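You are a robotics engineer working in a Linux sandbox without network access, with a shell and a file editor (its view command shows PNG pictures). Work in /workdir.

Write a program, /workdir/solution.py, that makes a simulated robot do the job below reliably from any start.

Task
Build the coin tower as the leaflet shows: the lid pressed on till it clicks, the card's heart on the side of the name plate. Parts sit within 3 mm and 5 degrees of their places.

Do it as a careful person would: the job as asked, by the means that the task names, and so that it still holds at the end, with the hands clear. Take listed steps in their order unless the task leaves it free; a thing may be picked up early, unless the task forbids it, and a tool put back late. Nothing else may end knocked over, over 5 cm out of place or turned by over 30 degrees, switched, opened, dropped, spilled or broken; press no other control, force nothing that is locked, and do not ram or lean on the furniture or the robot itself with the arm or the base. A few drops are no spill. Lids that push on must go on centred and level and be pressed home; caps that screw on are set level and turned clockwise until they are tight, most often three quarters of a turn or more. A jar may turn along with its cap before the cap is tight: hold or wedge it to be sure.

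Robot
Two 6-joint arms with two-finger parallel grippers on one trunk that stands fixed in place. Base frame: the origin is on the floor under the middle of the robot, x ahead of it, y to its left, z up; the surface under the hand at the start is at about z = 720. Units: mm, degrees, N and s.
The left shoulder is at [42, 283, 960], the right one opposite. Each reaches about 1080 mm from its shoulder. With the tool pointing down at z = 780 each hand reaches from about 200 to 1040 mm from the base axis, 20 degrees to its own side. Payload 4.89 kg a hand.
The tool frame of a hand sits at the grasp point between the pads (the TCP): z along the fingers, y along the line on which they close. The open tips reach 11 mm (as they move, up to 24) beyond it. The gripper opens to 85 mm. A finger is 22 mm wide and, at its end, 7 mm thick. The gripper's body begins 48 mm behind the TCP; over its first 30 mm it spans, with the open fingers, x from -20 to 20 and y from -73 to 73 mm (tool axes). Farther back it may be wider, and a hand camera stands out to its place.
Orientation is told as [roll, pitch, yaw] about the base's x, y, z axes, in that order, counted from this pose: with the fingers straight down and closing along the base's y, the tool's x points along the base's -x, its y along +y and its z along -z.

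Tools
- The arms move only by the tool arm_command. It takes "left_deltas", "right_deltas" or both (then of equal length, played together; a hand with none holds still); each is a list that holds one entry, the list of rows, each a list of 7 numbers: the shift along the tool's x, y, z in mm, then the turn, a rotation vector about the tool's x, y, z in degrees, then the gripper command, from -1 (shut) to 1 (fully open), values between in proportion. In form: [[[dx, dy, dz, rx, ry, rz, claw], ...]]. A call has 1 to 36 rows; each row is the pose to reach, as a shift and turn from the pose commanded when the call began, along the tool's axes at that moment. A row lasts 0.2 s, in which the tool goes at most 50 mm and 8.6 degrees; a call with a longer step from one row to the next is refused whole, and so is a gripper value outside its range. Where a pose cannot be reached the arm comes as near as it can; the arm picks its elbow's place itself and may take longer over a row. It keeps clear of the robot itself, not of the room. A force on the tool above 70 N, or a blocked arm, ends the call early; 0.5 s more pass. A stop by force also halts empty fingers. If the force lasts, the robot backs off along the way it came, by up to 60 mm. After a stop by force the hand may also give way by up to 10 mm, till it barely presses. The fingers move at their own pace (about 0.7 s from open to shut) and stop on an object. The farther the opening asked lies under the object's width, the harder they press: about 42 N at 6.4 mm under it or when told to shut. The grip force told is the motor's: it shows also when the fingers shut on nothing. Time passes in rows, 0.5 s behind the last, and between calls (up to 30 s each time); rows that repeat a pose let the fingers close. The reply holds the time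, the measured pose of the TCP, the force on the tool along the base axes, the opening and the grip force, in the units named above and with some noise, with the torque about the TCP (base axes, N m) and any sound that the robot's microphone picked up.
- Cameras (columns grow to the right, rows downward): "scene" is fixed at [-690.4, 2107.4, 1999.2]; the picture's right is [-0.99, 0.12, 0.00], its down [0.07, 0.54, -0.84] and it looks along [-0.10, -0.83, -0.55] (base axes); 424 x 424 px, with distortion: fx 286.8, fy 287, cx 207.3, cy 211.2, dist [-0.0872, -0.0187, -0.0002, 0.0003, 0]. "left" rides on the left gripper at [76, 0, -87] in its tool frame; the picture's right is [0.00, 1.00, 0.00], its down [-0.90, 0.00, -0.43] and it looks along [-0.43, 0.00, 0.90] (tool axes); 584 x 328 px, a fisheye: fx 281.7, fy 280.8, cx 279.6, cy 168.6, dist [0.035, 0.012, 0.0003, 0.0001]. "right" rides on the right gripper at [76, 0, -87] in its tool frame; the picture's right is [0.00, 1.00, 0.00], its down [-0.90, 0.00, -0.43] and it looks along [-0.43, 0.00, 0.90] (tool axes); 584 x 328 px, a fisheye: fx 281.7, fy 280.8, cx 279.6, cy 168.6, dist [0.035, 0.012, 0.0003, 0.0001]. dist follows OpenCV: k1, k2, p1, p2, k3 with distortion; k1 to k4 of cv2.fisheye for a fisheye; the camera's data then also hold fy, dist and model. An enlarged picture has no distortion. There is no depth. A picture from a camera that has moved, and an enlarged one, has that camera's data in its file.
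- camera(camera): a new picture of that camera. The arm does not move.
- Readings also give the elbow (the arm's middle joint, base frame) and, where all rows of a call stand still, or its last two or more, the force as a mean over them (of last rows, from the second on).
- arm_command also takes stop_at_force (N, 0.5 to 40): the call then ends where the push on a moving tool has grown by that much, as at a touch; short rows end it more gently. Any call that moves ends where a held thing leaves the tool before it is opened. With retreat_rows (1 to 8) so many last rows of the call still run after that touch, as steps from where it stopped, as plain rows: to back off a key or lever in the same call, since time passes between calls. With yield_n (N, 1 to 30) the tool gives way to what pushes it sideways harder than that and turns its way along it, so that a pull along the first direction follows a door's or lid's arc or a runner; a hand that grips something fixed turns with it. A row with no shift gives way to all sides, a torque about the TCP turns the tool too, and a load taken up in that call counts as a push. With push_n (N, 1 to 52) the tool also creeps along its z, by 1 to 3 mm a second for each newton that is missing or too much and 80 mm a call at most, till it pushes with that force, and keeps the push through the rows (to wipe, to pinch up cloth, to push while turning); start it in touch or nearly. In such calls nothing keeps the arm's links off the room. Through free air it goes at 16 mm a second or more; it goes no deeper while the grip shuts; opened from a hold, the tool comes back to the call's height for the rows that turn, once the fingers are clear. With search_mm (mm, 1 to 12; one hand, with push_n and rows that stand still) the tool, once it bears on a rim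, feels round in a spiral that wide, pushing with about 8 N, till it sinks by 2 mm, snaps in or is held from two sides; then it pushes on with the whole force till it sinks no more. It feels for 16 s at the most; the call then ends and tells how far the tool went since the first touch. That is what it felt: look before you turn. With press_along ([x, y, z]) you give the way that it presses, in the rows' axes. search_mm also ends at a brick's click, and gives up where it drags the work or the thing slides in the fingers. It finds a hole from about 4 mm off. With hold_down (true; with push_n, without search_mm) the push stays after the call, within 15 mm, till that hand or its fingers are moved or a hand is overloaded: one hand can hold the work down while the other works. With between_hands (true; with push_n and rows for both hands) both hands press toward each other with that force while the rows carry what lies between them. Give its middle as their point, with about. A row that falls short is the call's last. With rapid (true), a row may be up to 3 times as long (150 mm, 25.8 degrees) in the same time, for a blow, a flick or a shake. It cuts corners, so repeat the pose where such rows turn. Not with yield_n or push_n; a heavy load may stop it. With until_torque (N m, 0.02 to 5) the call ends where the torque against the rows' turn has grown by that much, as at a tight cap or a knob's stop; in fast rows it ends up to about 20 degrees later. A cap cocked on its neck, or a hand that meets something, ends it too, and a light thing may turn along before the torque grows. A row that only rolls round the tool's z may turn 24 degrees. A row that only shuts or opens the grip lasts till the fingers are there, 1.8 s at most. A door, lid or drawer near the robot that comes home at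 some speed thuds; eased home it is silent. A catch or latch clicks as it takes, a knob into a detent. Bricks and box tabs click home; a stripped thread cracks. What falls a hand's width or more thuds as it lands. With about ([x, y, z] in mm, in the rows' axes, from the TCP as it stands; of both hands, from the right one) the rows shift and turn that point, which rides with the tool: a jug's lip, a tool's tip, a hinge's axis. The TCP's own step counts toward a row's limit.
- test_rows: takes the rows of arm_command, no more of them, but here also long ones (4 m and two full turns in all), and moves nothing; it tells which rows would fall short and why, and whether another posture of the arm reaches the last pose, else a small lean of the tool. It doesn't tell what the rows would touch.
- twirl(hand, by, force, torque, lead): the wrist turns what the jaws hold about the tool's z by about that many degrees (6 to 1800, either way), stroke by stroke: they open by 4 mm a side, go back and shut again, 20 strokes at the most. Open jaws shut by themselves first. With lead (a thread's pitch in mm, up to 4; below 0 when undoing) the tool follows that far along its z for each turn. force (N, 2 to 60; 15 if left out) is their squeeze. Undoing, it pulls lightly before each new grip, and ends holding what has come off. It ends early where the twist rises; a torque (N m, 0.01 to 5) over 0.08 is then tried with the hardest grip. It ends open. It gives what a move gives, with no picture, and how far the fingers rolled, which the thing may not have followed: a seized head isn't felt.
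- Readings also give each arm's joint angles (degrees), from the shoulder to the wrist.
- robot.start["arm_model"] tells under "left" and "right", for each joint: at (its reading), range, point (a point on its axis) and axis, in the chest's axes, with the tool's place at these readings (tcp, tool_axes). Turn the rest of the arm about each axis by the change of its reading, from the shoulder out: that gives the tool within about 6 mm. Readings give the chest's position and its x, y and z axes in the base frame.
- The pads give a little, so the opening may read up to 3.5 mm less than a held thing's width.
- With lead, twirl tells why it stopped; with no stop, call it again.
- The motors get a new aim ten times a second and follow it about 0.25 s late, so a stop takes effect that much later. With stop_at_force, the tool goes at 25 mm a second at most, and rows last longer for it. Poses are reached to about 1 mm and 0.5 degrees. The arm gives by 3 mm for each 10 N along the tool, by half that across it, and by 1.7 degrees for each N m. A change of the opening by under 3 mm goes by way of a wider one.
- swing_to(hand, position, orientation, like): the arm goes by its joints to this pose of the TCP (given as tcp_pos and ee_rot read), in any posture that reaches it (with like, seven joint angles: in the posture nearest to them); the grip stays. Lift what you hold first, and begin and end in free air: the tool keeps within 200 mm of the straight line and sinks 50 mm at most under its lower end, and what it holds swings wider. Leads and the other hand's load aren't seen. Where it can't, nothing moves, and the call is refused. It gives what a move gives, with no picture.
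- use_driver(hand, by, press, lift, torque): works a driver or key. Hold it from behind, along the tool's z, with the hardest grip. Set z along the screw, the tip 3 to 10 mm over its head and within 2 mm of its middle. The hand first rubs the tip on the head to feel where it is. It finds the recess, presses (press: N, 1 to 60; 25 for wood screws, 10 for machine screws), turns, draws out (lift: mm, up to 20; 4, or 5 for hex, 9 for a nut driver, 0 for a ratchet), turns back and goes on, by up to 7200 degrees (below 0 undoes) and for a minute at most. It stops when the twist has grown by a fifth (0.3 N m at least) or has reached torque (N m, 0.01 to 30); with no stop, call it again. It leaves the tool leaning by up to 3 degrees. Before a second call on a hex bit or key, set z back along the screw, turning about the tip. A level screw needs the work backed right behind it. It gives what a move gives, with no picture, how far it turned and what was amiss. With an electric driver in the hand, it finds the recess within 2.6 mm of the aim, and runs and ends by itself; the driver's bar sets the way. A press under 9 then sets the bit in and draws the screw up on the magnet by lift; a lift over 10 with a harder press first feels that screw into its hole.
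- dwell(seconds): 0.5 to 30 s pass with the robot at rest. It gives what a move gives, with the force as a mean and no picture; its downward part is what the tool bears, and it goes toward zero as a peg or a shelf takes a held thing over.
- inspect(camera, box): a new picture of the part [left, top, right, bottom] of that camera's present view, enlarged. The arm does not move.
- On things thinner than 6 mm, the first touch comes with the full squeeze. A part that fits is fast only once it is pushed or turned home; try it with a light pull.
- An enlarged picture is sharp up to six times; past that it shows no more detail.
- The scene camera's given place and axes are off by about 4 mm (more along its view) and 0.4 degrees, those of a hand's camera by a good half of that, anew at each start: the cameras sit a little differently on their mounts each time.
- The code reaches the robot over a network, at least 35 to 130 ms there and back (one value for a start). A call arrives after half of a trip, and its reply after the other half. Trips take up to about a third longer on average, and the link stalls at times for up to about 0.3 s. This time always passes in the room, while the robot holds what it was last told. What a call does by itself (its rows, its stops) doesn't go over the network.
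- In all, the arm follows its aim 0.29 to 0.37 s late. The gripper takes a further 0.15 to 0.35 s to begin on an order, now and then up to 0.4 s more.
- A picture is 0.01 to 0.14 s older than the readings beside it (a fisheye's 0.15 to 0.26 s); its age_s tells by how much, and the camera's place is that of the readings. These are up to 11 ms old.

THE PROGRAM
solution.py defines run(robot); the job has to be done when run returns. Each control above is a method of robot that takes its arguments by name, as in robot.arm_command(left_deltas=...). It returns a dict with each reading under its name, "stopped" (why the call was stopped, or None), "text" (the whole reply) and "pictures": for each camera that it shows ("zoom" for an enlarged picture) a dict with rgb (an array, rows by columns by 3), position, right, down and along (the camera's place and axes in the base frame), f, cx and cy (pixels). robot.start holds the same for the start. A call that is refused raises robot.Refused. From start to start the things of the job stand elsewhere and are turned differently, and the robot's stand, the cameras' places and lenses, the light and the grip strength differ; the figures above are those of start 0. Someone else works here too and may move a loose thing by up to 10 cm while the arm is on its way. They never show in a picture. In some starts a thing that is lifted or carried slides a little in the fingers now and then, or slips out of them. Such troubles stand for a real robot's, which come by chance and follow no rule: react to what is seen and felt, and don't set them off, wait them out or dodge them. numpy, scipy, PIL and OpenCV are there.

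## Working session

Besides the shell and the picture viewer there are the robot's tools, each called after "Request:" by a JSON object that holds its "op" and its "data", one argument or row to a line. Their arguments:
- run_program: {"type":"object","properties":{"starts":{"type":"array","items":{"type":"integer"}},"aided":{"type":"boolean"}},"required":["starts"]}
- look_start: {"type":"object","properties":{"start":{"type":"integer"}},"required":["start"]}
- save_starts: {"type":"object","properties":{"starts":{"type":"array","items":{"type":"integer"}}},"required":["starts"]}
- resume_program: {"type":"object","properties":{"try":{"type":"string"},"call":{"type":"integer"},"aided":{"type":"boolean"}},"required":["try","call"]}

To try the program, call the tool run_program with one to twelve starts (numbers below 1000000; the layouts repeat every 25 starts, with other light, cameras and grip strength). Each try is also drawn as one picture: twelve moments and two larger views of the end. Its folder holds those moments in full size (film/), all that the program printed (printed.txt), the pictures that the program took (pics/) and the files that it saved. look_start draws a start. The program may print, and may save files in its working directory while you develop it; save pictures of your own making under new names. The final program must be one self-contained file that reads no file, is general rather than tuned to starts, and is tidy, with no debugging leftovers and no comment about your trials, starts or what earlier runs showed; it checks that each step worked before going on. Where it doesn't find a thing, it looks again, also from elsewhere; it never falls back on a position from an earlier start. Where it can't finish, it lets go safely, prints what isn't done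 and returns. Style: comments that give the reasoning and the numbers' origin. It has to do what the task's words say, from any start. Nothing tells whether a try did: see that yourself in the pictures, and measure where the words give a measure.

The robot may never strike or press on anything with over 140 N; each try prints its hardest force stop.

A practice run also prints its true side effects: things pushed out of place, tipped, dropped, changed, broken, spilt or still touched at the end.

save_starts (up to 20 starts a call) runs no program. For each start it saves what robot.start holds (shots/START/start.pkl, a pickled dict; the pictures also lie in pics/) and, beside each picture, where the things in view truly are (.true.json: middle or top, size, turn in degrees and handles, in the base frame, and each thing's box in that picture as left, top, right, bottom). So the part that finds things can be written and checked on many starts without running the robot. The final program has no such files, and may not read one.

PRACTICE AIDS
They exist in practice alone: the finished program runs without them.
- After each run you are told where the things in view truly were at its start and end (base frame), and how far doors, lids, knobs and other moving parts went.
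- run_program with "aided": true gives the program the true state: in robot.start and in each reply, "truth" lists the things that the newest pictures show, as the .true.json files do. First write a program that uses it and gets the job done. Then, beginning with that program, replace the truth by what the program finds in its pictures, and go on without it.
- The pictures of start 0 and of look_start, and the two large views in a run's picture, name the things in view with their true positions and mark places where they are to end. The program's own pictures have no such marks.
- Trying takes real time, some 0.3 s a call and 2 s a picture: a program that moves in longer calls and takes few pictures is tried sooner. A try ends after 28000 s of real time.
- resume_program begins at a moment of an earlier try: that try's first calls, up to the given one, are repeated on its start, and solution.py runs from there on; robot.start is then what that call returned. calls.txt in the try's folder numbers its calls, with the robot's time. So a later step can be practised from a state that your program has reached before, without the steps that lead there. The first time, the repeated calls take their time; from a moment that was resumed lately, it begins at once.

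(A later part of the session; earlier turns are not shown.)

```bash
cd /workdir; cat > mont.py <<'E'
import pickle,numpy as np,cv2,sys
for g in range(0,25,6):
    rows=[]
    for s in range(g,min(g+6,25)):
        d=pickle.load(open(f'shots/{s}/start.pkl','rb'))
        p=d['pictures']
        im=np.hstack([p['right']['rgb'],p['left']['rgb']]).copy()
        cv2.putText(im,str(s),(10,30),0,1,(255,255,0),2)
        rows.append(im)
        print(s,d['left_tcp_pos'],d['right_tcp_pos'],d['chest position'],[ (c,p[c]['rgb'].shape,p[c]['f'],p[c]['cx'],p[c]['cy'],p[c].get('model'),p[c].get('dist')) for c in ('left','right')],p['scene']['position'],p['scene']['rgb'].shape)
    W=max(r.shape[1] for r in rows)
    rows=[np.pad(r,((0,0),(0,W-r.shape[1]),(0,0))) for r in rows]
    cv2.imwrite(f'pics/m{g}.png',np.vstack(rows)[...,::-1])
E
python3 mont.py
```

```text
0 [655.8, 206.7, 1050.0] [602.6, -251.8, 990.6] [0.1, 0.1, 959.8] [('left', (328, 584, 3), 281.7, 279.6, 168.6, 'fisheye', array([0.035 , 0.012 , 0.0003, 0.0001])), ('right', (328, 584, 3), 281.7, 279.6, 168.6, 'fisheye', array([0.035 , 0.012 , 0.0003, 0.0001]))] [-690.4 2107.4 1999.2] (424, 424, 3)
1 [654.0, 198.6, 1073.8] [572.7, -315.4, 1087.8] [-0.1, 0.0, 959.9] [('left', (328, 584, 3), 281.7, 279.6, 168.6, 'fisheye', array([0.035 , 0.012 , 0.0003, 0.0001])), ('right', (328, 584, 3), 281.7, 279.6, 168.6, 'fisheye', array([0.035 , 0.012 , 0.0003, 0.0001]))] [-1040.4  2762.   1441.2] (424, 424, 3)
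2 [602.9, 223.5, 1058.9] [633.1, -167.3, 1052.7] [-0.0, -0.1, 959.9] [('left', (328, 584, 3), 281.7, 279.6, 168.6, 'fisheye', array([0.035 , 0.012 , 0.0003, 0.0001])), ('right', (328, 584, 3), 281.7, 279.6, 168.6, 'fisheye', array([0.035 , 0.012 , 0.0003, 0.0001]))] [-650.  3156.  1808.1] (424, 424, 3)
3 [617.4, 353.9, 1006.8] [705.5, -333.8, 998.0] [-0.1, -0.0, 960.0] [('left', (328, 584, 3), 281.7, 279.6, 168.6, 'fisheye', array([0.035 , 0.012 , 0.0003, 0.0001])), ('right', (328, 584, 3), 281.7, 279.6, 168.6, 'fisheye', array([0.035 , 0.012 , 0.0003, 0.0001]))] [-1291.6  2494.2  2181.1] (424, 424, 3)
4 [616.8, 298.0, 1049.4] [584.2, -181.2, 1012.0] [-0.1, 0.1, 960.0] [('left', (328, 584, 3), 281.7, 279.6, 168.6, 'fisheye', array([0.035 , 0.012 , 0.0003, 0.0001])), ('right', (328, 584, 3), 281.7, 279.6, 168.6, 'fisheye', array([0.035 , 0.012 , 0.0003, 0.0001]))] [-1268.   1938.2  2184.1] (424, 424, 3)
5 [666.8, 335.1, 1029.2] [533.7, -170.9, 1034.5] [-0.3, 0.0, 960.1] [('left', (328, 584, 3), 281.7, 279.6, 168.6, 'fisheye', array([0.035 , 0.012 , 0.0003, 0.0001])), ('right', (328, 584, 3), 281.7, 279.6, 168.6, 'fisheye', array([0.035 , 0.012 , 0.0003, 0.0001]))] [-660.1 2961.  2320.7] (424, 424, 3)
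6 [678.4, 283.0, 1033.6] [639.5, -347.3, 1033.7] [-0.1, 0.1, 959.9] [('left', (328, 584, 3), 281.7, 279.6, 168.6, 'fisheye', array([0.035 , 0.012 , 0.0003, 0.0001])), ('right', (328, 584, 3), 281.7, 279.6, 168.6, 'fisheye', array([0.035 , 0.012 , 0.0003, 0.0001]))] [-1212.3  2831.1  2271.4] (424, 424, 3)
7 [532.1, 361.3, 1025.1] [531.8, -176.4, 1023.7] [-0.2, 0.1, 960.0] [('left', (328, 584, 3), 281.7, 279.6, 168.6, 'fisheye', array([0.035 , 0.012 , 0.0003, 0.0001])), ('right', (328, 584, 3), 281.7, 279.6, 168.6, 'fisheye', array([0.035 , 0.012 , 0.0003, 0.0001]))] [-486.3 2075.  2200. ] (424, 424, 3)
8 [666.9, 301.4, 1059.1] [613.3, -227.0, 1009.2] [0.1, -0.1, 960.1] [('left', (328, 584, 3), 281.7, 279.6, 168.6, 'fisheye', array([0.035 , 0.012 , 0.0003, 0.0001])), ('right', (328, 584, 3), 281.7, 279.6, 168.6, 'fisheye', array([0.035 , 0.012 , 0.0003, 0.0001]))] [-430.6 2044.9 2141.6] (424, 424, 3)
9 [533.8, 170.6, 1061.9] [655.4, -342.3, 1010.5] [0.0, -0.0, 960.1] [('left', (328, 584, 3), 281.7, 279.6, 168.6, 'fisheye', array([0.035 , 0.012 , 0.0003, 0.0001])), ('right', (328, 584, 3), 281.7, 279.6, 168.6, 'fisheye', array([0.035 , 0.012 , 0.0003, 0.0001]))] [-876.5 2105.  2087.5] (424, 424, 3)
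10 [629.0, 165.2, 995.8] [551.1, -365.9, 1029.1] [-0.1, -0.1, 959.8] [('left', (328, 584, 3), 281.7, 279.6, 168.6, 'fisheye', array([0.035 , 0.012 , 0.0003, 0.0001])), ('right', (328, 584, 3), 281.7, 279.6, 168.6, 'fisheye', array([0.035 , 0.012 , 0.0003, 0.0001]))] [-1008.   2713.5  1578.8] (424, 424, 3)
11 [525.4, 195.2, 1055.9] [552.1, -251.9, 1088.0] [-0.1, -0.1, 960.0] [('left', (328, 584, 3), 281.7, 279.6, 168.6, 'fisheye', array([0.035 , 0.012 , 0.0003, 0.0001])), ('right', (328, 584, 3), 281.7, 279.6, 168.6, 'fisheye', array([0.035 , 0.012 , 0.0003, 0.0001]))] [-571.3 2021.7 2262.1] (424, 424, 3)
12 [616.7, 286.8, 1077.5] [630.7, -204.2, 1017.2] [-0.0, 0.1, 960.0] [('left', (328, 584, 3), 281.7, 279.6, 168.6, 'fisheye', array([0.035 , 0.012 , 0.0003, 0.0001])), ('right', (328, 584, 3), 281.7, 279.6, 168.6, 'fisheye', array([0.035 , 0.012 , 0.0003, 0.0001]))] [-983.8 2207.7 2100.4] (424, 424, 3)
13 [648.5, 288.9, 1085.3] [666.1, -259.5, 999.7] [-0.1, -0.1, 960.2] [('left', (328, 584, 3), 281.7, 279.6, 168.6, 'fisheye', array([0.035 , 0.012 , 0.0003, 0.0001])), ('right', (328, 584, 3), 281.7, 279.6, 168.6, 'fisheye', array([0.035 , 0.012 , 0.0003, 0.0001]))] [-682.7 2402.5 2260.2] (424, 424, 3)
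14 [537.5, 158.5, 1058.2] [579.7, -285.4, 1039.2] [-0.0, 0.1, 960.2] [('left', (328, 584, 3), 281.7, 279.6, 168.6, 'fisheye', array([0.035 , 0.012 , 0.0003, 0.0001])), ('right', (328, 584, 3), 281.7, 279.6, 168.6, 'fisheye', array([0.035 , 0.012 , 0.0003, 0.0001]))] [-1082.3  2731.1  1539.9] (424, 424, 3)
15 [624.5, 201.5, 1074.1] [653.8, -309.8, 1033.5] [-0.0, 0.1, 960.1] [('left', (328, 584, 3), 281.7, 279.6, 168.6, 'fisheye', array([0.035 , 0.012 , 0.0003, 0.0001])), ('right', (328, 584, 3), 281.7, 279.6, 168.6, 'fisheye', array([0.035 , 0.012 , 0.0003, 0.0001]))] [-470.3 2456.2 2183.9] (424, 424, 3)
16 [541.5, 292.8, 1046.0] [576.2, -287.8, 1087.9] [0.0, 0.1, 959.8] [('left', (328, 584, 3), 281.7, 279.6, 168.6, 'fisheye', array([0.035 , 0.012 , 0.0003, 0.0001])), ('right', (328, 584, 3), 281.7, 279.6, 168.6, 'fisheye', array([0.035 , 0.012 , 0.0003, 0.0001]))] [-861.3 2557.2 2077.2] (424, 424, 3)
17 [675.4, 409.2, 989.8] [602.6, -267.0, 1033.5] [-0.1, -0.0, 960.0] [('left', (328, 584, 3), 281.7, 279.6, 168.6, 'fisheye', array([0.035 , 0.012 , 0.0003, 0.0001])), ('right', (328, 584, 3), 281.7, 279.6, 168.6, 'fisheye', array([0.035 , 0.012 , 0.0003, 0.0001]))] [-1207.9  2368.7  1560.2] (424, 424, 3)
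18 [614.5, 403.7, 989.8] [557.0, -63.0, 1037.2] [0.1, 0.1, 960.1] [('left', (328, 584, 3), 281.7, 279.6, 168.6, 'fisheye', array([0.035 , 0.012 , 0.0003, 0.0001])), ('right', (328, 584, 3), 281.7, 279.6, 168.6, 'fisheye', array([0.035 , 0.012 , 0.0003, 0.0001]))] [-643.1 2397.9 1959.5] (424, 424, 3)
19 [478.8, 399.8, 1040.7] [590.3, -119.2, 1045.8] [0.1, 0.1, 960.0] [('left', (328, 584, 3), 281.7, 279.6, 168.6, 'fisheye', array([0.035 , 0.012 , 0.0003, 0.0001])), ('right', (328, 584, 3), 281.7, 279.6, 168.6, 'fisheye', array([0.035 , 0.012 , 0.0003, 0.0001]))] [-529.  3165.5 1931. ] (424, 424, 3)
20 [606.1, 416.6, 1041.9] [612.7, -187.6, 1029.7] [0.1, -0.0, 960.0] [('left', (328, 584, 3), 281.7, 279.6, 168.6, 'fisheye', array([0.035 , 0.012 , 0.0003, 0.0001])), ('right', (328, 584, 3), 281.7, 279.6, 168.6, 'fisheye', array([0.035 , 0.012 , 0.0003, 0.0001]))] [-1082.1  3240.7  1672.4] (424, 424, 3)
21 [673.6, 337.2, 1013.7] [548.0, -281.1, 1045.6] [0.1, 0.1, 960.2] [('left', (328, 584, 3), 281.7, 279.6, 168.6, 'fisheye', array([0.035 , 0.012 , 0.0003, 0.0001])), ('right', (328, 584, 3), 281.7, 279.6, 168.6, 'fisheye', array([0.035 , 0.012 , 0.0003, 0.0001]))] [-729.3 2794.2 1359.1] (424, 424, 3)
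22 [522.1, 310.7, 985.0] [536.5, -162.2, 1037.0] [0.1, 0.2, 960.0] [('left', (328, 584, 3), 281.7, 279.6, 168.6, 'fisheye', array([0.035 , 0.012 , 0.0003, 0.0001])), ('right', (328, 584, 3), 281.7, 279.6, 168.6, 'fisheye', array([0.035 , 0.012 , 0.0003, 0.0001]))] [-392.6 2948.2 1260.7] (424, 424, 3)
23 [621.3, 202.9, 1068.1] [514.8, -298.6, 1041.5] [-0.0, -0.1, 959.9] [('left', (328, 584, 3), 281.7, 279.6, 168.6, 'fisheye', array([0.035 , 0.012 , 0.0003, 0.0001])), ('right', (328, 584, 3), 281.7, 279.6, 168.6, 'fisheye', array([0.035 , 0.012 , 0.0003, 0.0001]))] [-367.9 2480.2 2166.2] (424, 424, 3)
24 [534.3, 169.1, 1015.0] [697.7, -380.6, 1018.2] [-0.1, 0.1, 959.8] [('left', (328, 584, 3), 281.7, 279.6, 168.6, 'fisheye', array([0.035 , 0.012 , 0.0003, 0.0001])), ('right', (328, 584, 3), 281.7, 279.6, 168.6, 'fisheye', array([0.035 , 0.012 , 0.0003, 0.0001]))] [-575.6 2337.2 1590.2] (424, 424, 3)
```

View /workdir/pics/m0.png

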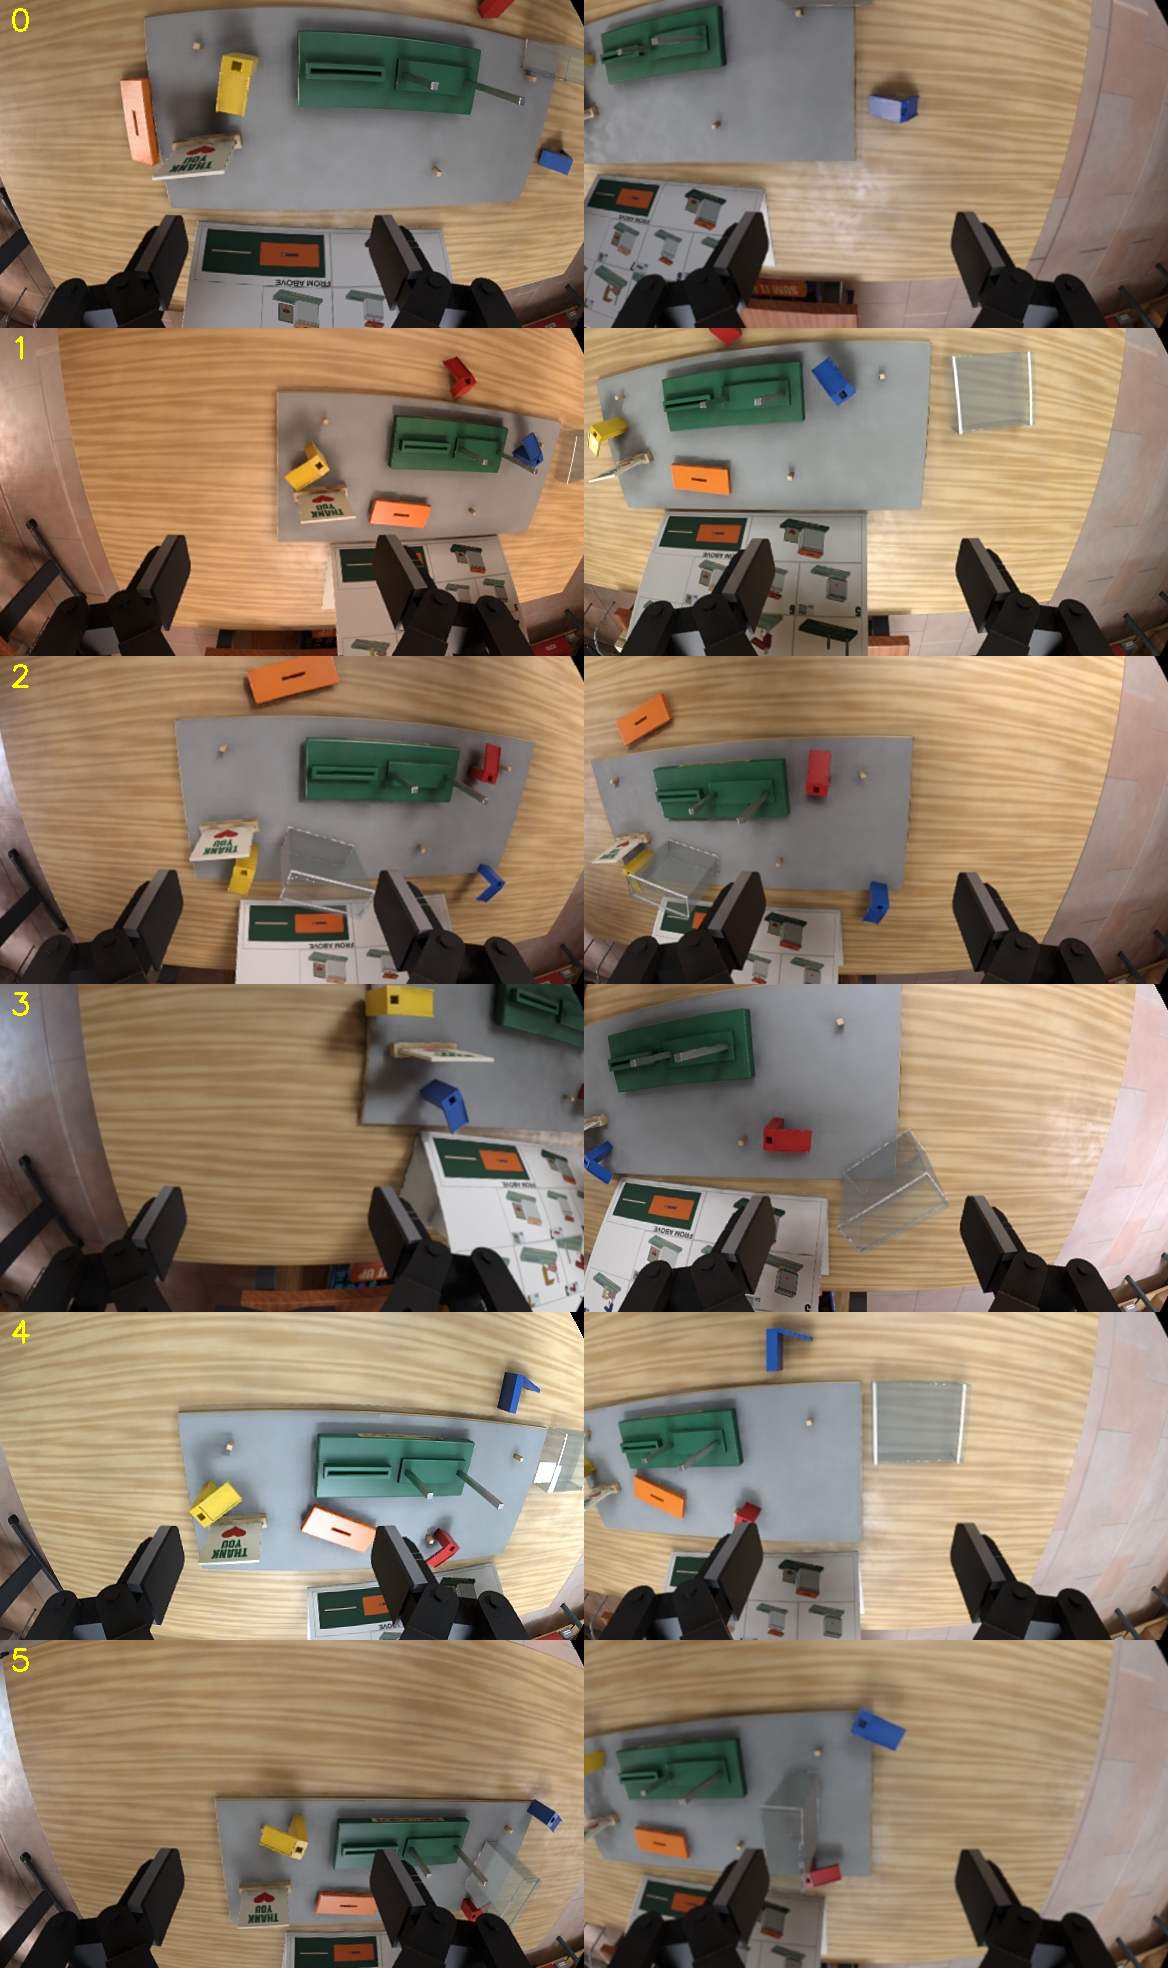

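View /workdir/pics/m6.png

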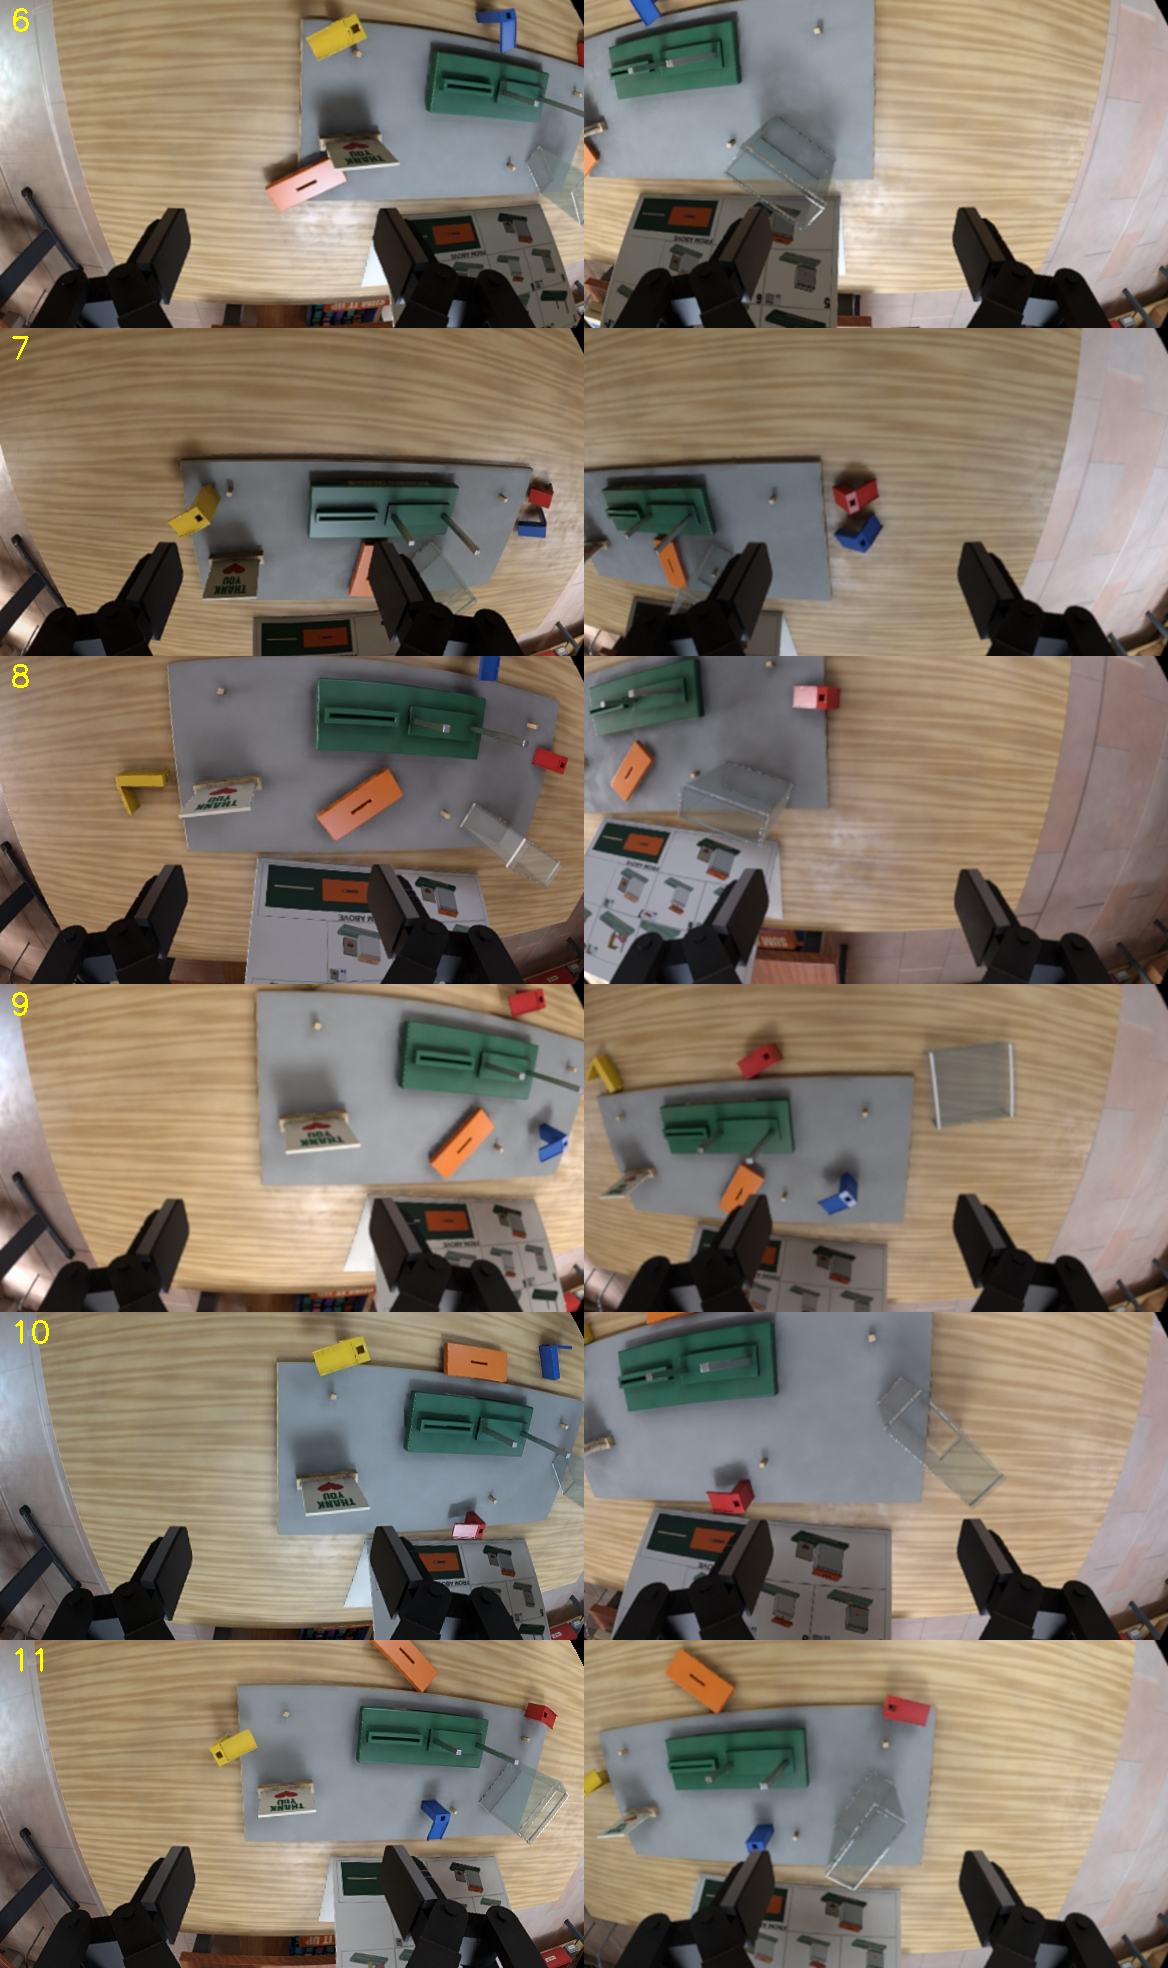

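```bash
cd /workdir; mkdir -p dev; cat > dev/lib0.py <<'E'
import numpy as np, cv2, pickle, json
from scipy.spatial.transform import Rotation as Rot
R0=np.diag([-1.,1.,-1.])
def R_of(rpy): return Rot.from_euler('xyz',rpy,degrees=True).as_matrix()@R0
def rpy_of(R): return Rot.from_matrix(R@R0).as_euler('xyz',degrees=True)
class Bot:
    def __init__(s,robot):
        s.r=robot; s.last=robot.start; s.claw={'left':1.,'right':1.}; s.log=[]
    def pose(s,h): return np.array(s.last[h+'_tcp_pos']),R_of(s.last[h+'_ee_rot'])
    def go(s,h,p,R,claw=None,v=45,w=8,**kw):
        p0,Ra=s.pose(h)
        if claw is not None: s.claw[h]=claw
        d=Ra.T@(np.array(p,float)-p0); rv=Rot.from_matrix(Ra.T@R).as_rotvec(degrees=True)
        n=int(max(1,np.ceil(np.linalg.norm(d)/v),np.ceil(np.linalg.norm(rv)/w)))
        rows=[[*(d*k/n),*(rv*k/n),s.claw[h]] for k in range(1,n+1)]
        rows=[[float(x) for x in r] for r in rows]
        s.last=s.r.arm_command(**{h+'_deltas':[rows]},**kw)
        print('go',h,np.round(p),np.round(rpy_of(R)),'->',s.last[h+'_tcp_pos'],s.last[h+'_ee_rot'],s.last['stopped'],list(s.last.get('pictures',{})))
        return s.last
    def cam(s,h,tag=''):
        r=s.r.camera(camera=h); s.log.append((tag,r)); return r
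    def zoom(s,h,box,tag=''):
        r=s.r.inspect(camera=h,box=[int(b) for b in box]); s.log.append((tag,r)); return r
    def save(s): pickle.dump(s.log,open('log.pkl','wb'))
E
cat dev/lib0.py > solution.py; cat >> solution.py <<'E'
def run(robot):
    b=Bot(robot)
    print(dir(robot))
    r=b.go('right',[660,-170,1090],R_of([0,-35,0]))
    print(r['text']); print(r.keys())
    r=b.cam('right'); print(r['text']); print(r.keys()); print(r.get('truth'))
    r=b.zoom('right',[80,0,480,260]); print(r['text']); print({k:(v if k!='rgb' else v.shape) for k,v in r['pictures']['zoom'].items()})
    r=b.go('right',[700,-170,1060],R_of([0,-55,0]))
    r=b.cam('right')
    for box in ([60,0,500,260],[80,0,290,130],[270,0,480,130],[80,100,290,230],[270,100,480,230],[250,100,310,160]):
        r=b.zoom('right',box); print({k:(v if k!='rgb' else v.shape) for k,v in r['pictures']['zoom'].items()}, r.get('t'))
    b.save()
E
```

```text
(no output)
```

Request:
{"op": "run_program", "data": {
  "starts": [0],
  "aided": true
}}

```text
start 0: the program ran to its end; ended at 3 s after 11 calls; force stops 0; side effects: none; picture: runs/004_start0/film.png
truly, at the start (base frame, mm): red coin ramp middle [427.0, 30.0, 732.0], turned -168.0 degrees; yellow coin ramp middle [567.0, -296.0, 769.0], turned -13.0 degrees; blue coin ramp middle [669.0, 261.0, 732.0], turned 90.0 degrees; clear case middle [503.0, 166.0, 799.0], turned 88.0 degrees; heart card middle [650.0, -345.0, 782.0], turned -84.0 degrees; slotted lid middle [617.0, -438.0, 735.0], turned 178.0 degrees; coin tower base middle [555.0, -110.0, 798.0], turned -90.0 degrees; grey job board middle [620.0, -110.0, 736.0], turned -90.0 degrees; coin tower leaflet middle [896.0, -178.0, 853.0], turned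 -94.0 degrees
truly, at the end (base frame, mm): red coin ramp middle [427.0, 30.0, 732.0], turned -168.0 degrees; yellow coin ramp middle [567.0, -296.0, 769.0], turned -13.0 degrees; blue coin ramp middle [669.0, 261.0, 732.0], turned 90.0 degrees; clear case middle [503.0, 166.0, 799.0], turned 88.0 degrees; heart card middle [650.0, -345.0, 782.0], turned -84.0 degrees; slotted lid middle [617.0, -438.0, 735.0], turned 178.0 degrees; coin tower leaflet middle [896.0, -178.0, 853.0], turned -94.0 degrees; grey job board middle [620.0, -110.0, 736.0], turned -90.0 degrees; coin tower base middle [555.0, -110.0, 798.0], turned -90.0 degrees
 'yaw': 178.0, 'tilt': 23, 'foot_top_z': [717.0, 754.0]}, {'name': 'coin tower base', 'centre': [555.0, -110.0, 798.0], 'size': [240.0, 90.0, 132.0], 'yaw': -90.0, 'tilt': 0, 'foot_top_z': [732.0, 864.0]}, {'name': 'coin tower leaflet', 'centre': [896.0, -178.0, 853.0], 'size': [420.0, 193.0, 265.0], 'yaw': -94.0, 'tilt': 0, 'foot_top_z': [720.0, 985.0]}, {'name': 'grey job board', 'centre': [620.0, -110.0, 736.0], 'size': [620.0, 280.0, 32.0], 'yaw': -90.0, 'tilt': 0, 'foot_top_z': [720.0, 752.0]}]
1.08 times; it has an f, cx and cy of its own
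{'position': array([ 548.4, -170.3, 1118.7]), 'right': array([0.0018, 1.    , 0.0033]), 'down': array([ 0.4945, -0.0038,  0.8692]), 'along': array([ 8.692e-01,  1.000e-04, -4.945e-01]), 'f': 305.1, 'cx': 291.0, 'cy': 354.6, 'age_s': 0.205, 'rgb': (584, 584, 3)}
go right [ 700 -170 1060] [  0. -55.   0.] -> [699.4, -168.8, 1059.5] [-0.2, -55.2, 0.2] None []
{'position': array([ 585.6, -169.1, 1046.4]), 'right': array([-3.0e-04,  1.0e+00, -1.4e-03]), 'down': array([0.1623, 0.0014, 0.9868]), 'along': array([ 0.9868, -0.    , -0.1623]), 'f': 265.6, 'cx': 291.0, 'cy': 349.2, 'age_s': 0.191, 'rgb': (584, 584, 3)} None
{'position': array([ 585.5, -169.1, 1046.4]), 'right': array([-2.0e-04,  1.0e+00, -1.4e-03]), 'down': array([0.1618, 0.0014, 0.9869]), 'along': array([ 0.9869, -0.    , -0.1618]), 'f': 586.4, 'cx': 559.4, 'cy': 569.5, 'age_s': 0.184, 'rgb': (584, 584, 3)} None
{'position': array([ 585.4, -169.1, 1046.4]), 'right': array([-2.0e-04,  1.0e+00, -1.4e-03]), 'down': array([0.1616, 0.0014, 0.9869]), 'along': array([ 0.9869, -0.    , -0.1616]), 'f': 585.1, 'cx': 22.3, 'cy': 569.1, 'age_s': 0.2, 'rgb': (584, 584, 3)} None
{'position': array([ 585.4, -169.1, 1046.4]), 'right': array([-2.0e-04,  1.0e+00, -1.4e-03]), 'down': array([0.1615, 0.0014, 0.9869]), 'along': array([ 9.869e-01, -1.000e-04, -1.615e-01]), 'f': 657.2, 'cx': 559.2, 'cy': 302.4, 'age_s': 0.193, 'rgb': (584, 584, 3)} None
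{'position': array([ 585.5, -169.1, 1046.3]), 'right': array([-2.0e-04,  1.0e+00, -1.4e-03]), 'down': array([0.1615, 0.0014, 0.9869]), 'along': array([ 9.869e-01, -1.000e-04, -1.615e-01]), 'f': 655.5, 'cx': 22.7, 'cy': 302.3, 'age_s': 0.187, 'rgb': (584, 584, 3)} None
{'position': array([ 585.5, -169.1, 1046.3]), 'right': array([-1.0e-04,  1.0e+00, -1.4e-03]), 'down': array([0.1615, 0.0014, 0.9869]), 'along': array([ 9.869e-01, -1.000e-04, -1.615e-01]), 'f': 2178.6, 'cx': 288.4, 'cy': 597.4, 'age_s': 0.203, 'rgb': (584, 584, 3)} None
```

```bash
cd /workdir; ls -R runs/004_start0; head -c 5000 runs/004_start0/printed.txt; cat runs/004_start0/calls.txt | cut -c1-200
```

```text
runs/004_start0:
calls.txt
film
film.png
log.pkl
pics
printed.txt
solution.py

runs/004_start0/film:
00_0s.png
01_0s.png
02_0s.png
03_0s.png
04_0s.png
05_0s.png
06_3s.png
07_3s.png
08_3s.png
09_3s.png
10_3s.png
11_3s.png

runs/004_start0/pics:
000_left.json
000_left.png
000_right.json
000_right.png
000_scene.json
000_scene.png
002_right.json
002_right.png
003_zoom.json
003_zoom.png
005_right.json
005_right.png
006_zoom.json
006_zoom.png
007_zoom.json
007_zoom.png
008_zoom.json
008_zoom.png
009_zoom.json
009_zoom.png
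010_zoom.json
010_zoom.png
011_zoom.json
011_zoom.png
['Refused', '__class__', '__delattr__', '__dict__', '__dir__', '__doc__', '__eq__', '__firstlineno__', '__format__', '__ge__', '__getattr__', '__getattribute__', '__getstate__', '__gt__', '__hash__', '__init__', '__init_subclass__', '__le__', '__lt__', '__module__', '__ne__', '__new__', '__reduce__', '__reduce_ex__', '__repr__', '__setattr__', '__sizeof__', '__static_attributes__', '__str__', '__subclasshook__', '__weakref__', '_answer', '_n', 'start']
go right [ 660 -170 1090] [  0. -35.   0.] -> [659.8, -170.4, 1090.9] [0.2, -34.9, -0.2] None []
t: 1.7
left_tcp_pos: [655.8, 206.7, 1049.9]
left_ee_rot: [0.0, 0.0, 0.0]
left_ft_force: [0.1, 0.1, 0.4]
left_ft_torque: [0.01, 0.03, -0.03]
left_gripper_width: 85.0
left_finger_force: 0.0
left_joint angles: [7.5, 18.2, 0.0, 82.3, 100.5, 90.0, 7.4]
left_elbow: [194.5, 394.2, 1364.1]
right_tcp_pos: [659.8, -170.4, 1090.9]
right_ee_rot: [0.2, -34.9, -0.2]
right_ft_force: [0.4, 0.0, -0.5]
right_ft_torque: [0.0, -0.02, -0.01]
right_gripper_width: 85.4
right_finger_force: 0.1
right_joint angles: [13.6, 8.2, 0.0, 103.8, 146.1, 97.7, 11.4]
right_elbow: [117.7, -399.9, 1381.8]
right joints allow a turn about the tool's z of: [160.0, -180.0]
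chest position: [0.1, 0.1, 959.8]
chest axes: [[1.0, 0.0, 0.0], [0.0, 1.0, 0.0], [0.0, 0.0, 1.0]]
dict_keys(['stopped', 'text', 't', 'left_tcp_pos', 'left_ee_rot', 'left_ft_force', 'left_ft_torque', 'left_gripper_width', 'left_finger_force', 'left_joint angles', 'left_elbow', 'right_tcp_pos', 'right_ee_rot', 'right_ft_force', 'right_ft_torque', 'right_gripper_width', 'right_finger_force', 'right_joint angles', 'right_elbow', "right joints allow a turn about the tool's z of", 'chest position', 'chest axes', 'truth', 'pictures'])
taken
dict_keys(['stopped', 'text', 'taken', 'truth', 'pictures'])
[{'name': 'red coin ramp', 'centre': [427.0, 30.0, 732.0], 'size': [60.0, 30.0, 45.0], 'yaw': -168.0, 'tilt': 32, 'foot_top_z': [697.0, 767.0]}, {'name': 'yellow coin ramp', 'centre': [567.0, -296.0, 769.0], 'size': [60.0, 30.0, 75.0], 'yaw': -13.0, 'tilt': 0, 'foot_top_z': [732.0, 807.0]}, {'name': 'blue coin ramp', 'centre': [669.0, 261.0, 732.0], 'size': [60.0, 30.0, 60.0], 'yaw': 90.0, 'tilt': 44, 'foot_top_z': [690.0, 774.0]}, {'name': 'clear case', 'centre': [503.0, 166.0, 799.0], 'size': [114.0, 44.0, 135.0], 'yaw': 88.0, 'tilt': 0, 'foot_top_z': [732.0, 867.0]}, {'name': 'heart card', 'centre': [650.0, -345.0, 782.0], 'size': [80.0, 4.0, 100.0], 'yaw': -84.0, 'tilt': 0, 'foot_top_z': [732.0, 832.0]}, {'name': 'slotted lid', 'centre': [617.0, -438.0, 735.0], 'size': [118.0, 48.0, 19.0], 'yaw': 178.0, 'tilt': 23, 'foot_top_z': [717.0, 754.0]}, {'name': 'coin tower base', 'centre': [555.0, -110.0, 798.0], 'size': [240.0, 90.0, 132.0], 'yaw': -90.0, 'tilt': 0, 'foot_top_z': [732.0, 864.0]}, {'name': 'coin tower leaflet', 'centre': [896.0, -178.0, 853.0], 'size': [420.0, 193.0, 265.0], 'yaw': -94.0, 'tilt': 0, 'foot_top_z': [720.0, 985.0]}, {'name': 'grey job board', 'centre': [620.0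, -110.0, 736.0], 'size': [620.0, 280.0, 32.0], 'yaw': -90.0, 'tilt': 0, 'foot_top_z': [720.0, 752.0]}]
1.08 times; it has an f, cx and cy of its own
{'position': array([ 548.4, -170.3, 1118.7]), 'right': array([0.0018, 1.    , 0.0033]), 'down': array([ 0.4945, -0.0038,  0.8692]), 'along': array([ 8.692e-01,  1.000e-04, -4.945e-01]), 'f': 305.1, 'cx': 291.0, 'cy': 354.6, 'age_s': 0.205, 'rgb': (584, 584, 3)}
go right [ 700 -170 1060] [  0. -55.   0.] -> [699.4, -168.8, 1059.5] [-0.2, -55.2, 0.2] None []
{'position': array([ 585.6, -169.1, 1046.4]), 'right': array([-3.0e-04,  1.0e+00, -1.4e-03]), 'down': array([0.1623, 0.0014, 0.9868]), 'along': array([ 0.9868, -0.    , -0.1623]), 'f': 265.6, 'cx': 291.0, 'cy': 349.2, 'age_s': 0.191, 'rgb': (584, 584, 3)} None
{'position': array([ 585.5, -169.1, 1046.4]), 'right': array([-2.0e-04,  1.0e+00, -1.4e-03]), 'down': array([0.1618, 0.0014, 0.9869]), 'along': array([ 0.9869, -0.    , -0.1618]), 'f': 586.4, 'cx': 559.4, 'cy': 569.5, 'age_s': 0.184, 'rgb': (584, 584, 3)} None
{'position': array([ 585.4, -169.1, 1046.4]), 'right': array([-2.0e-04,  1.0e+00, -1.4e-03]), 'down': array([0.1616, 0.0014, 0.9869]), 'along': array([ 0.9869, -0.    , -0.1616]), 'f': 585.1, 'cx': 22.3, 'cy': 569.1, 'age_s': 0.2, 'rgb': (584, 584, 3)} None
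{'position': array([ 585.4, -169.1, 1046.4]), 'right': array([-2.0e-04,  1.0e+00, -1.4e-03]), 'down': array([0.1615, 0.0014, 0.9869]), 'along': array([ 9.869e-01, -1.000e-04, -1.615e-01]), 'f': 657.2, 'cx': 559.2, 'cy': 302.4, 'age_s': 0.193, 'rgb': (584, 584, 3)} None
{'position': array([ 585.5, -169.1, 1046.3]), 'right': array([-2.0e-04,  1.0e+00, -1.4e-03]), 'down': array([0.1615, 0.0014, 0.9869]), 'along': array([ 9.869e-01, -1.000e-04, -1.615e-01]), 'f': 655.5, 'cx': 22.7, 'cy': 302.3, 'age_s': 0.187, 'rgb': (584, 584, 3)} None
{'position': array([ 585.5, -169.1, 1046.3]), 'right': array([-1.0e-04,  1.0e+00, -1.4e-03]), 'down': array([0.1615, 0.0014, 0.9869]), 'along': array([ 9.869e-01, -1.000e-01 1.7 s arm_command
2 1.7 s camera
3 1.8 s inspect
4 3.1 s arm_command
5 3.1 s camera
6 3.2 s inspect
7 3.2 s inspect
8 3.3 s inspect
9 3.4 s inspect
10 3.4 s inspect
11 3.5 s inspect
```

View /workdir/runs/004_start0/film.png

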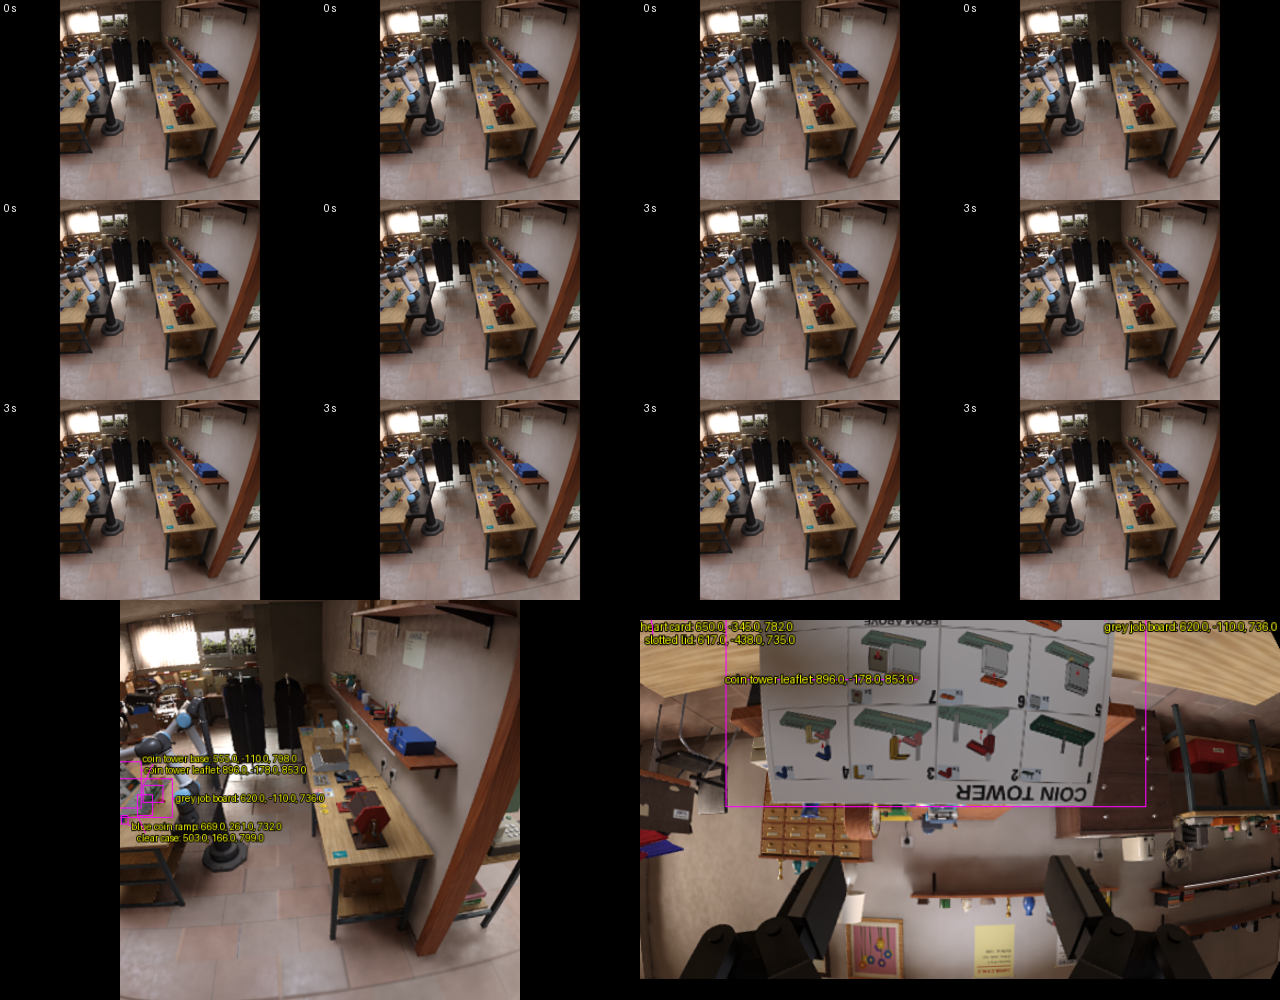

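```bash
cd /workdir; cat >> dev/lib0.py <<'E'
def proj(c,P):
    P=np.atleast_2d(P)-c['position']; x=P@c['right']; y=P@c['down']; z=P@c['along']
    if c.get('model')=='fisheye':
        r=np.hypot(x,y); th=np.arctan2(r,z); k=c['dist']
        s=th*(1+k[0]*th**2+k[1]*th**4+k[2]*th**6+k[3]*th**8)/np.maximum(r,1e-9)
    else: s=1/z
    return np.c_[c['f']*x*s+c['cx'],c.get('fy',c['f'])*y*s+c['cy']]
def truth(r,name):
    for t in r['truth']:
        if name in t['name']: return t
def look_pose(target,dist,elev,az):
    # camera looks at target from 'dist', looking down by elev, heading az
    R=R_of([0,-(90-elev-25.5),az])
    al=R@np.array([-.43,0,.903])
    cam=np.array(target)-al*dist
    return cam-R@np.array([76,0,-87.]),R
E
cat dev/lib0.py > solution.py; cat >> solution.py <<'E'
def run(robot):
    b=Bot(robot)
    b.go('left',[500,400,1100],R_of([0,0,0]))
    r=b.go('right',[640,-50,1100],R_of([0,-35,0]))
    r=b.cam('right')
    t=truth(r,'leaflet'); c=np.array(t['centre']); az=t['yaw']+90
    p,R=look_pose(c+[0,0,50],330,30,az)
    b.go('right',p,R)
    cam=b.cam('right')['pictures']['right']
    Rz=Rot.from_euler('z',az,degrees=True).as_matrix()
    up=Rz@np.array([.45,0,.89]); le=Rz@np.array([0,1,0])
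    c=c-Rz@np.array([25,0,0])
    for u,v,w in [(0,0,215),(100,70,105),(-100,70,105),(100,-60,105),(-100,-60,105)]:
        P=[c+le*(u+a*w)+up*(v+bb*w*.7) for a in(-1,1) for bb in (-1,1)]
        q=proj(cam,np.array(P)); box=np.clip([*q.min(0),*q.max(0)],0,[584,328,584,328])
        b.zoom('right',box)
    b.save()
E
```

```text
(no output)
```

Request:
{"op": "run_program", "data": {
  "starts": [0,1,7,13],
  "aided": true
}}

```text
start 0: the program ran to its end; ended at 6 s after 10 calls; force stops 0; side effects: none; picture: runs/005_start0/film.png
truly, at the start (base frame, mm): red coin ramp middle [427.0, 30.0, 732.0], turned -168.0 degrees; yellow coin ramp middle [567.0, -296.0, 769.0], turned -13.0 degrees; blue coin ramp middle [669.0, 261.0, 732.0], turned 90.0 degrees; clear case middle [503.0, 166.0, 799.0], turned 88.0 degrees; heart card middle [650.0, -345.0, 782.0], turned -84.0 degrees; slotted lid middle [617.0, -438.0, 735.0], turned 178.0 degrees; coin tower base middle [555.0, -110.0, 798.0], turned -90.0 degrees; grey job board middle [620.0, -110.0, 736.0], turned -90.0 degrees; coin tower leaflet middle [896.0, -178.0, 853.0], turned -94.0 degrees
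truly, at the end (base frame, mm): red coin ramp middle [427.0, 30.0, 732.0], turned -168.0 degrees; yellow coin ramp middle [567.0, -296.0, 769.0], turned -13.0 degrees; blue coin ramp middle [669.0, 261.0, 732.0], turned 90.0 degrees; clear case middle [503.0, 166.0, 799.0], turned 88.0 degrees; heart card middle [650.0, -345.0, 782.0], turned -84.0 degrees; slotted lid middle [617.0, -438.0, 735.0], turned 178.0 degrees; coin tower leaflet middle [896.0, -178.0, 853.0], turned -94.0 degrees; grey job board middle [620.0, -110.0, 736.0], turned -90.0 degrees; coin tower base middle [555.0, -110.0, 798.0], turned -90.0 degrees
go left [ 500  400 1100] [0. 0. 0.] -> [499.6, 402.6, 1101.2] [-0.2, -0.2, 0.0] None []
go right [ 640  -50 1100] [  0. -35.   0.] -> [639.2, -49.4, 1099.6] [-0.3, -34.7, 0.1] None []
go right [ 723. -166. 1040.] [  0. -35.  -4.] -> [720.4, -165.8, 1041.1] [0.3, -34.7, -3.7] None []

start 1: the program ran to its end; ended at 6 s after 10 calls; force stops 0; side effects: none; picture: runs/005_start1/film.png
truly, at the start (base frame, mm): red coin ramp middle [483.0, -15.0, 732.0], turned -156.0 degrees; yellow coin ramp middle [641.0, -277.0, 769.0], turned -50.0 degrees; blue coin ramp middle [590.0, 159.0, 762.0], turned -144.0 degrees; clear case middle [597.0, 396.0, 742.0], turned -170.0 degrees; heart card middle [700.0, -245.0, 782.0], turned -84.0 degrees; slotted lid middle [740.0, -90.0, 741.0], turned -97.0 degrees; coin tower base middle [605.0, -10.0, 798.0], turned -90.0 degrees; grey job board middle [670.0, -10.0, 736.0], turned -90.0 degrees; coin tower leaflet middle [915.0, -6.0, 853.0], turned -90.0 degrees
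truly, at the end (base frame, mm): red coin ramp middle [483.0, -15.0, 732.0], turned -156.0 degrees; yellow coin ramp middle [641.0, -277.0, 769.0], turned -50.0 degrees; blue coin ramp middle [590.0, 159.0, 762.0], turned -144.0 degrees; clear case middle [597.0, 396.0, 742.0], turned -170.0 degrees; heart card middle [700.0, -245.0, 782.0], turned -84.0 degrees; slotted lid middle [740.0, -90.0, 741.0], turned -97.0 degrees; coin tower leaflet middle [915.0, -6.0, 853.0], turned -90.0 degrees; grey job board middle [670.0, -10.0, 736.0], turned -90.0 degrees; coin tower base middle [605.0, -10.0, 798.0], turned -90.0 degrees
go left [ 500  400 1100] [0. 0. 0.] -> [500.4, 399.3, 1101.7] [-0.2, -0.2, -0.1] None []
go right [ 640  -50 1100] [  0. -35.   0.] -> [640.8, -51.6, 1098.5] [-0.1, -34.9, -0.2] None []
go right [ 741.   -6. 1040.] [  0. -35.   0.] -> [737.9, -4.1, 1039.4] [0.0, -34.4, 0.4] None []

start 7: the program crashed; ended at 3 s after 3 calls; force stops 0; side effects: none; picture: runs/005_start7/film.png
truly, at the start (base frame, mm): red coin ramp middle [630.0, 352.0, 732.0], turned 99.0 degrees; yellow coin ramp middle [644.0, -295.0, 769.0], turned -58.0 degrees; blue coin ramp middle [696.0, 356.0, 732.0], turned 118.0 degrees; clear case middle [783.0, 77.0, 799.0], turned -37.0 degrees; heart card middle [750.0, -245.0, 782.0], turned -84.0 degrees; slotted lid middle [776.0, -17.0, 741.0], turned -5.0 degrees; coin tower base middle [655.0, -10.0, 798.0], turned -90.0 degrees; grey job board middle [720.0, -10.0, 736.0], turned -90.0 degrees
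truly, at the end (base frame, mm): red coin ramp middle [630.0, 352.0, 732.0], turned 99.0 degrees; yellow coin ramp middle [644.0, -295.0, 769.0], turned -58.0 degrees; blue coin ramp middle [696.0, 356.0, 732.0], turned 118.0 degrees; clear case middle [783.0, 77.0, 799.0], turned -37.0 degrees; heart card middle [750.0, -245.0, 782.0], turned -84.0 degrees; slotted lid middle [776.0, -17.0, 741.0], turned -5.0 degrees; coin tower base middle [655.0, -10.0, 798.0], turned -90.0 degrees; grey job board middle [720.0, -10.0, 736.0], turned -90.0 degrees
go left [ 500  400 1100] [0. 0. 0.] -> [501.9, 399.7, 1102.9] [-0.1, -0.1, 0.0] None []
go right [ 640  -50 1100] [  0. -35.   0.] -> [640.0, -51.0, 1098.7] [0.2, -34.9, -0.3] None []
Traceback (most recent call last):
  File "solution.py", line 46, in run
    t=truth(r,'leaflet'); c=np.array(t['centre']); az=t['yaw']+90
                                     ~^^^^^^^^^^
TypeError: 'NoneType' object is not subscriptable

start 13: the program ran to its end; ended at 6 s after 10 calls; force stops 0; side effects: none; picture: runs/005_start13/film.png
truly, at the start (base frame, mm): red coin ramp middle [681.0, 211.0, 754.0], turned 77.0 degrees; yellow coin ramp middle [649.0, -338.0, 769.0], turned 69.0 degrees; blue coin ramp middle [479.0, 226.0, 762.0], turned -18.0 degrees; clear case middle [379.0, -26.0, 787.0], turned 111.0 degrees; heart card middle [600.0, -295.0, 782.0], turned -84.0 degrees; slotted lid middle [626.0, -101.0, 741.0], turned -84.0 degrees; coin tower leaflet middle [831.0, -64.0, 853.0], turned -92.0 degrees; grey job board middle [570.0, -60.0, 736.0], turned -90.0 degrees; coin tower base middle [505.0, -60.0, 798.0], turned -90.0 degrees
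truly, at the end (base frame, mm): red coin ramp middle [681.0, 211.0, 754.0], turned 77.0 degrees; yellow coin ramp middle [649.0, -338.0, 769.0], turned 69.0 degrees; blue coin ramp middle [479.0, 226.0, 762.0], turned -18.0 degrees; clear case middle [379.0, -26.0, 787.0], turned 111.0 degrees; heart card middle [600.0, -295.0, 782.0], turned -84.0 degrees; slotted lid middle [626.0, -101.0, 741.0], turned -84.0 degrees; coin tower leaflet middle [831.0, -64.0, 853.0], turned -92.0 degrees; grey job board middle [570.0, -60.0, 736.0], turned -90.0 degrees; coin tower base middle [505.0, -60.0, 798.0], turned -90.0 degrees
go left [ 500  400 1100] [0. 0. 0.] -> [499.9, 398.2, 1099.9] [-0.1, -0.2, -0.1] None []
go right [ 640  -50 1100] [  0. -35.   0.] -> [639.7, -48.6, 1098.5] [-0.1, -34.7, 0.2] None []
go right [ 657.  -58. 1040.] [  0. -35.  -2.] -> [657.4, -59.7, 1039.6] [0.1, -34.8, -2.3] None []
```

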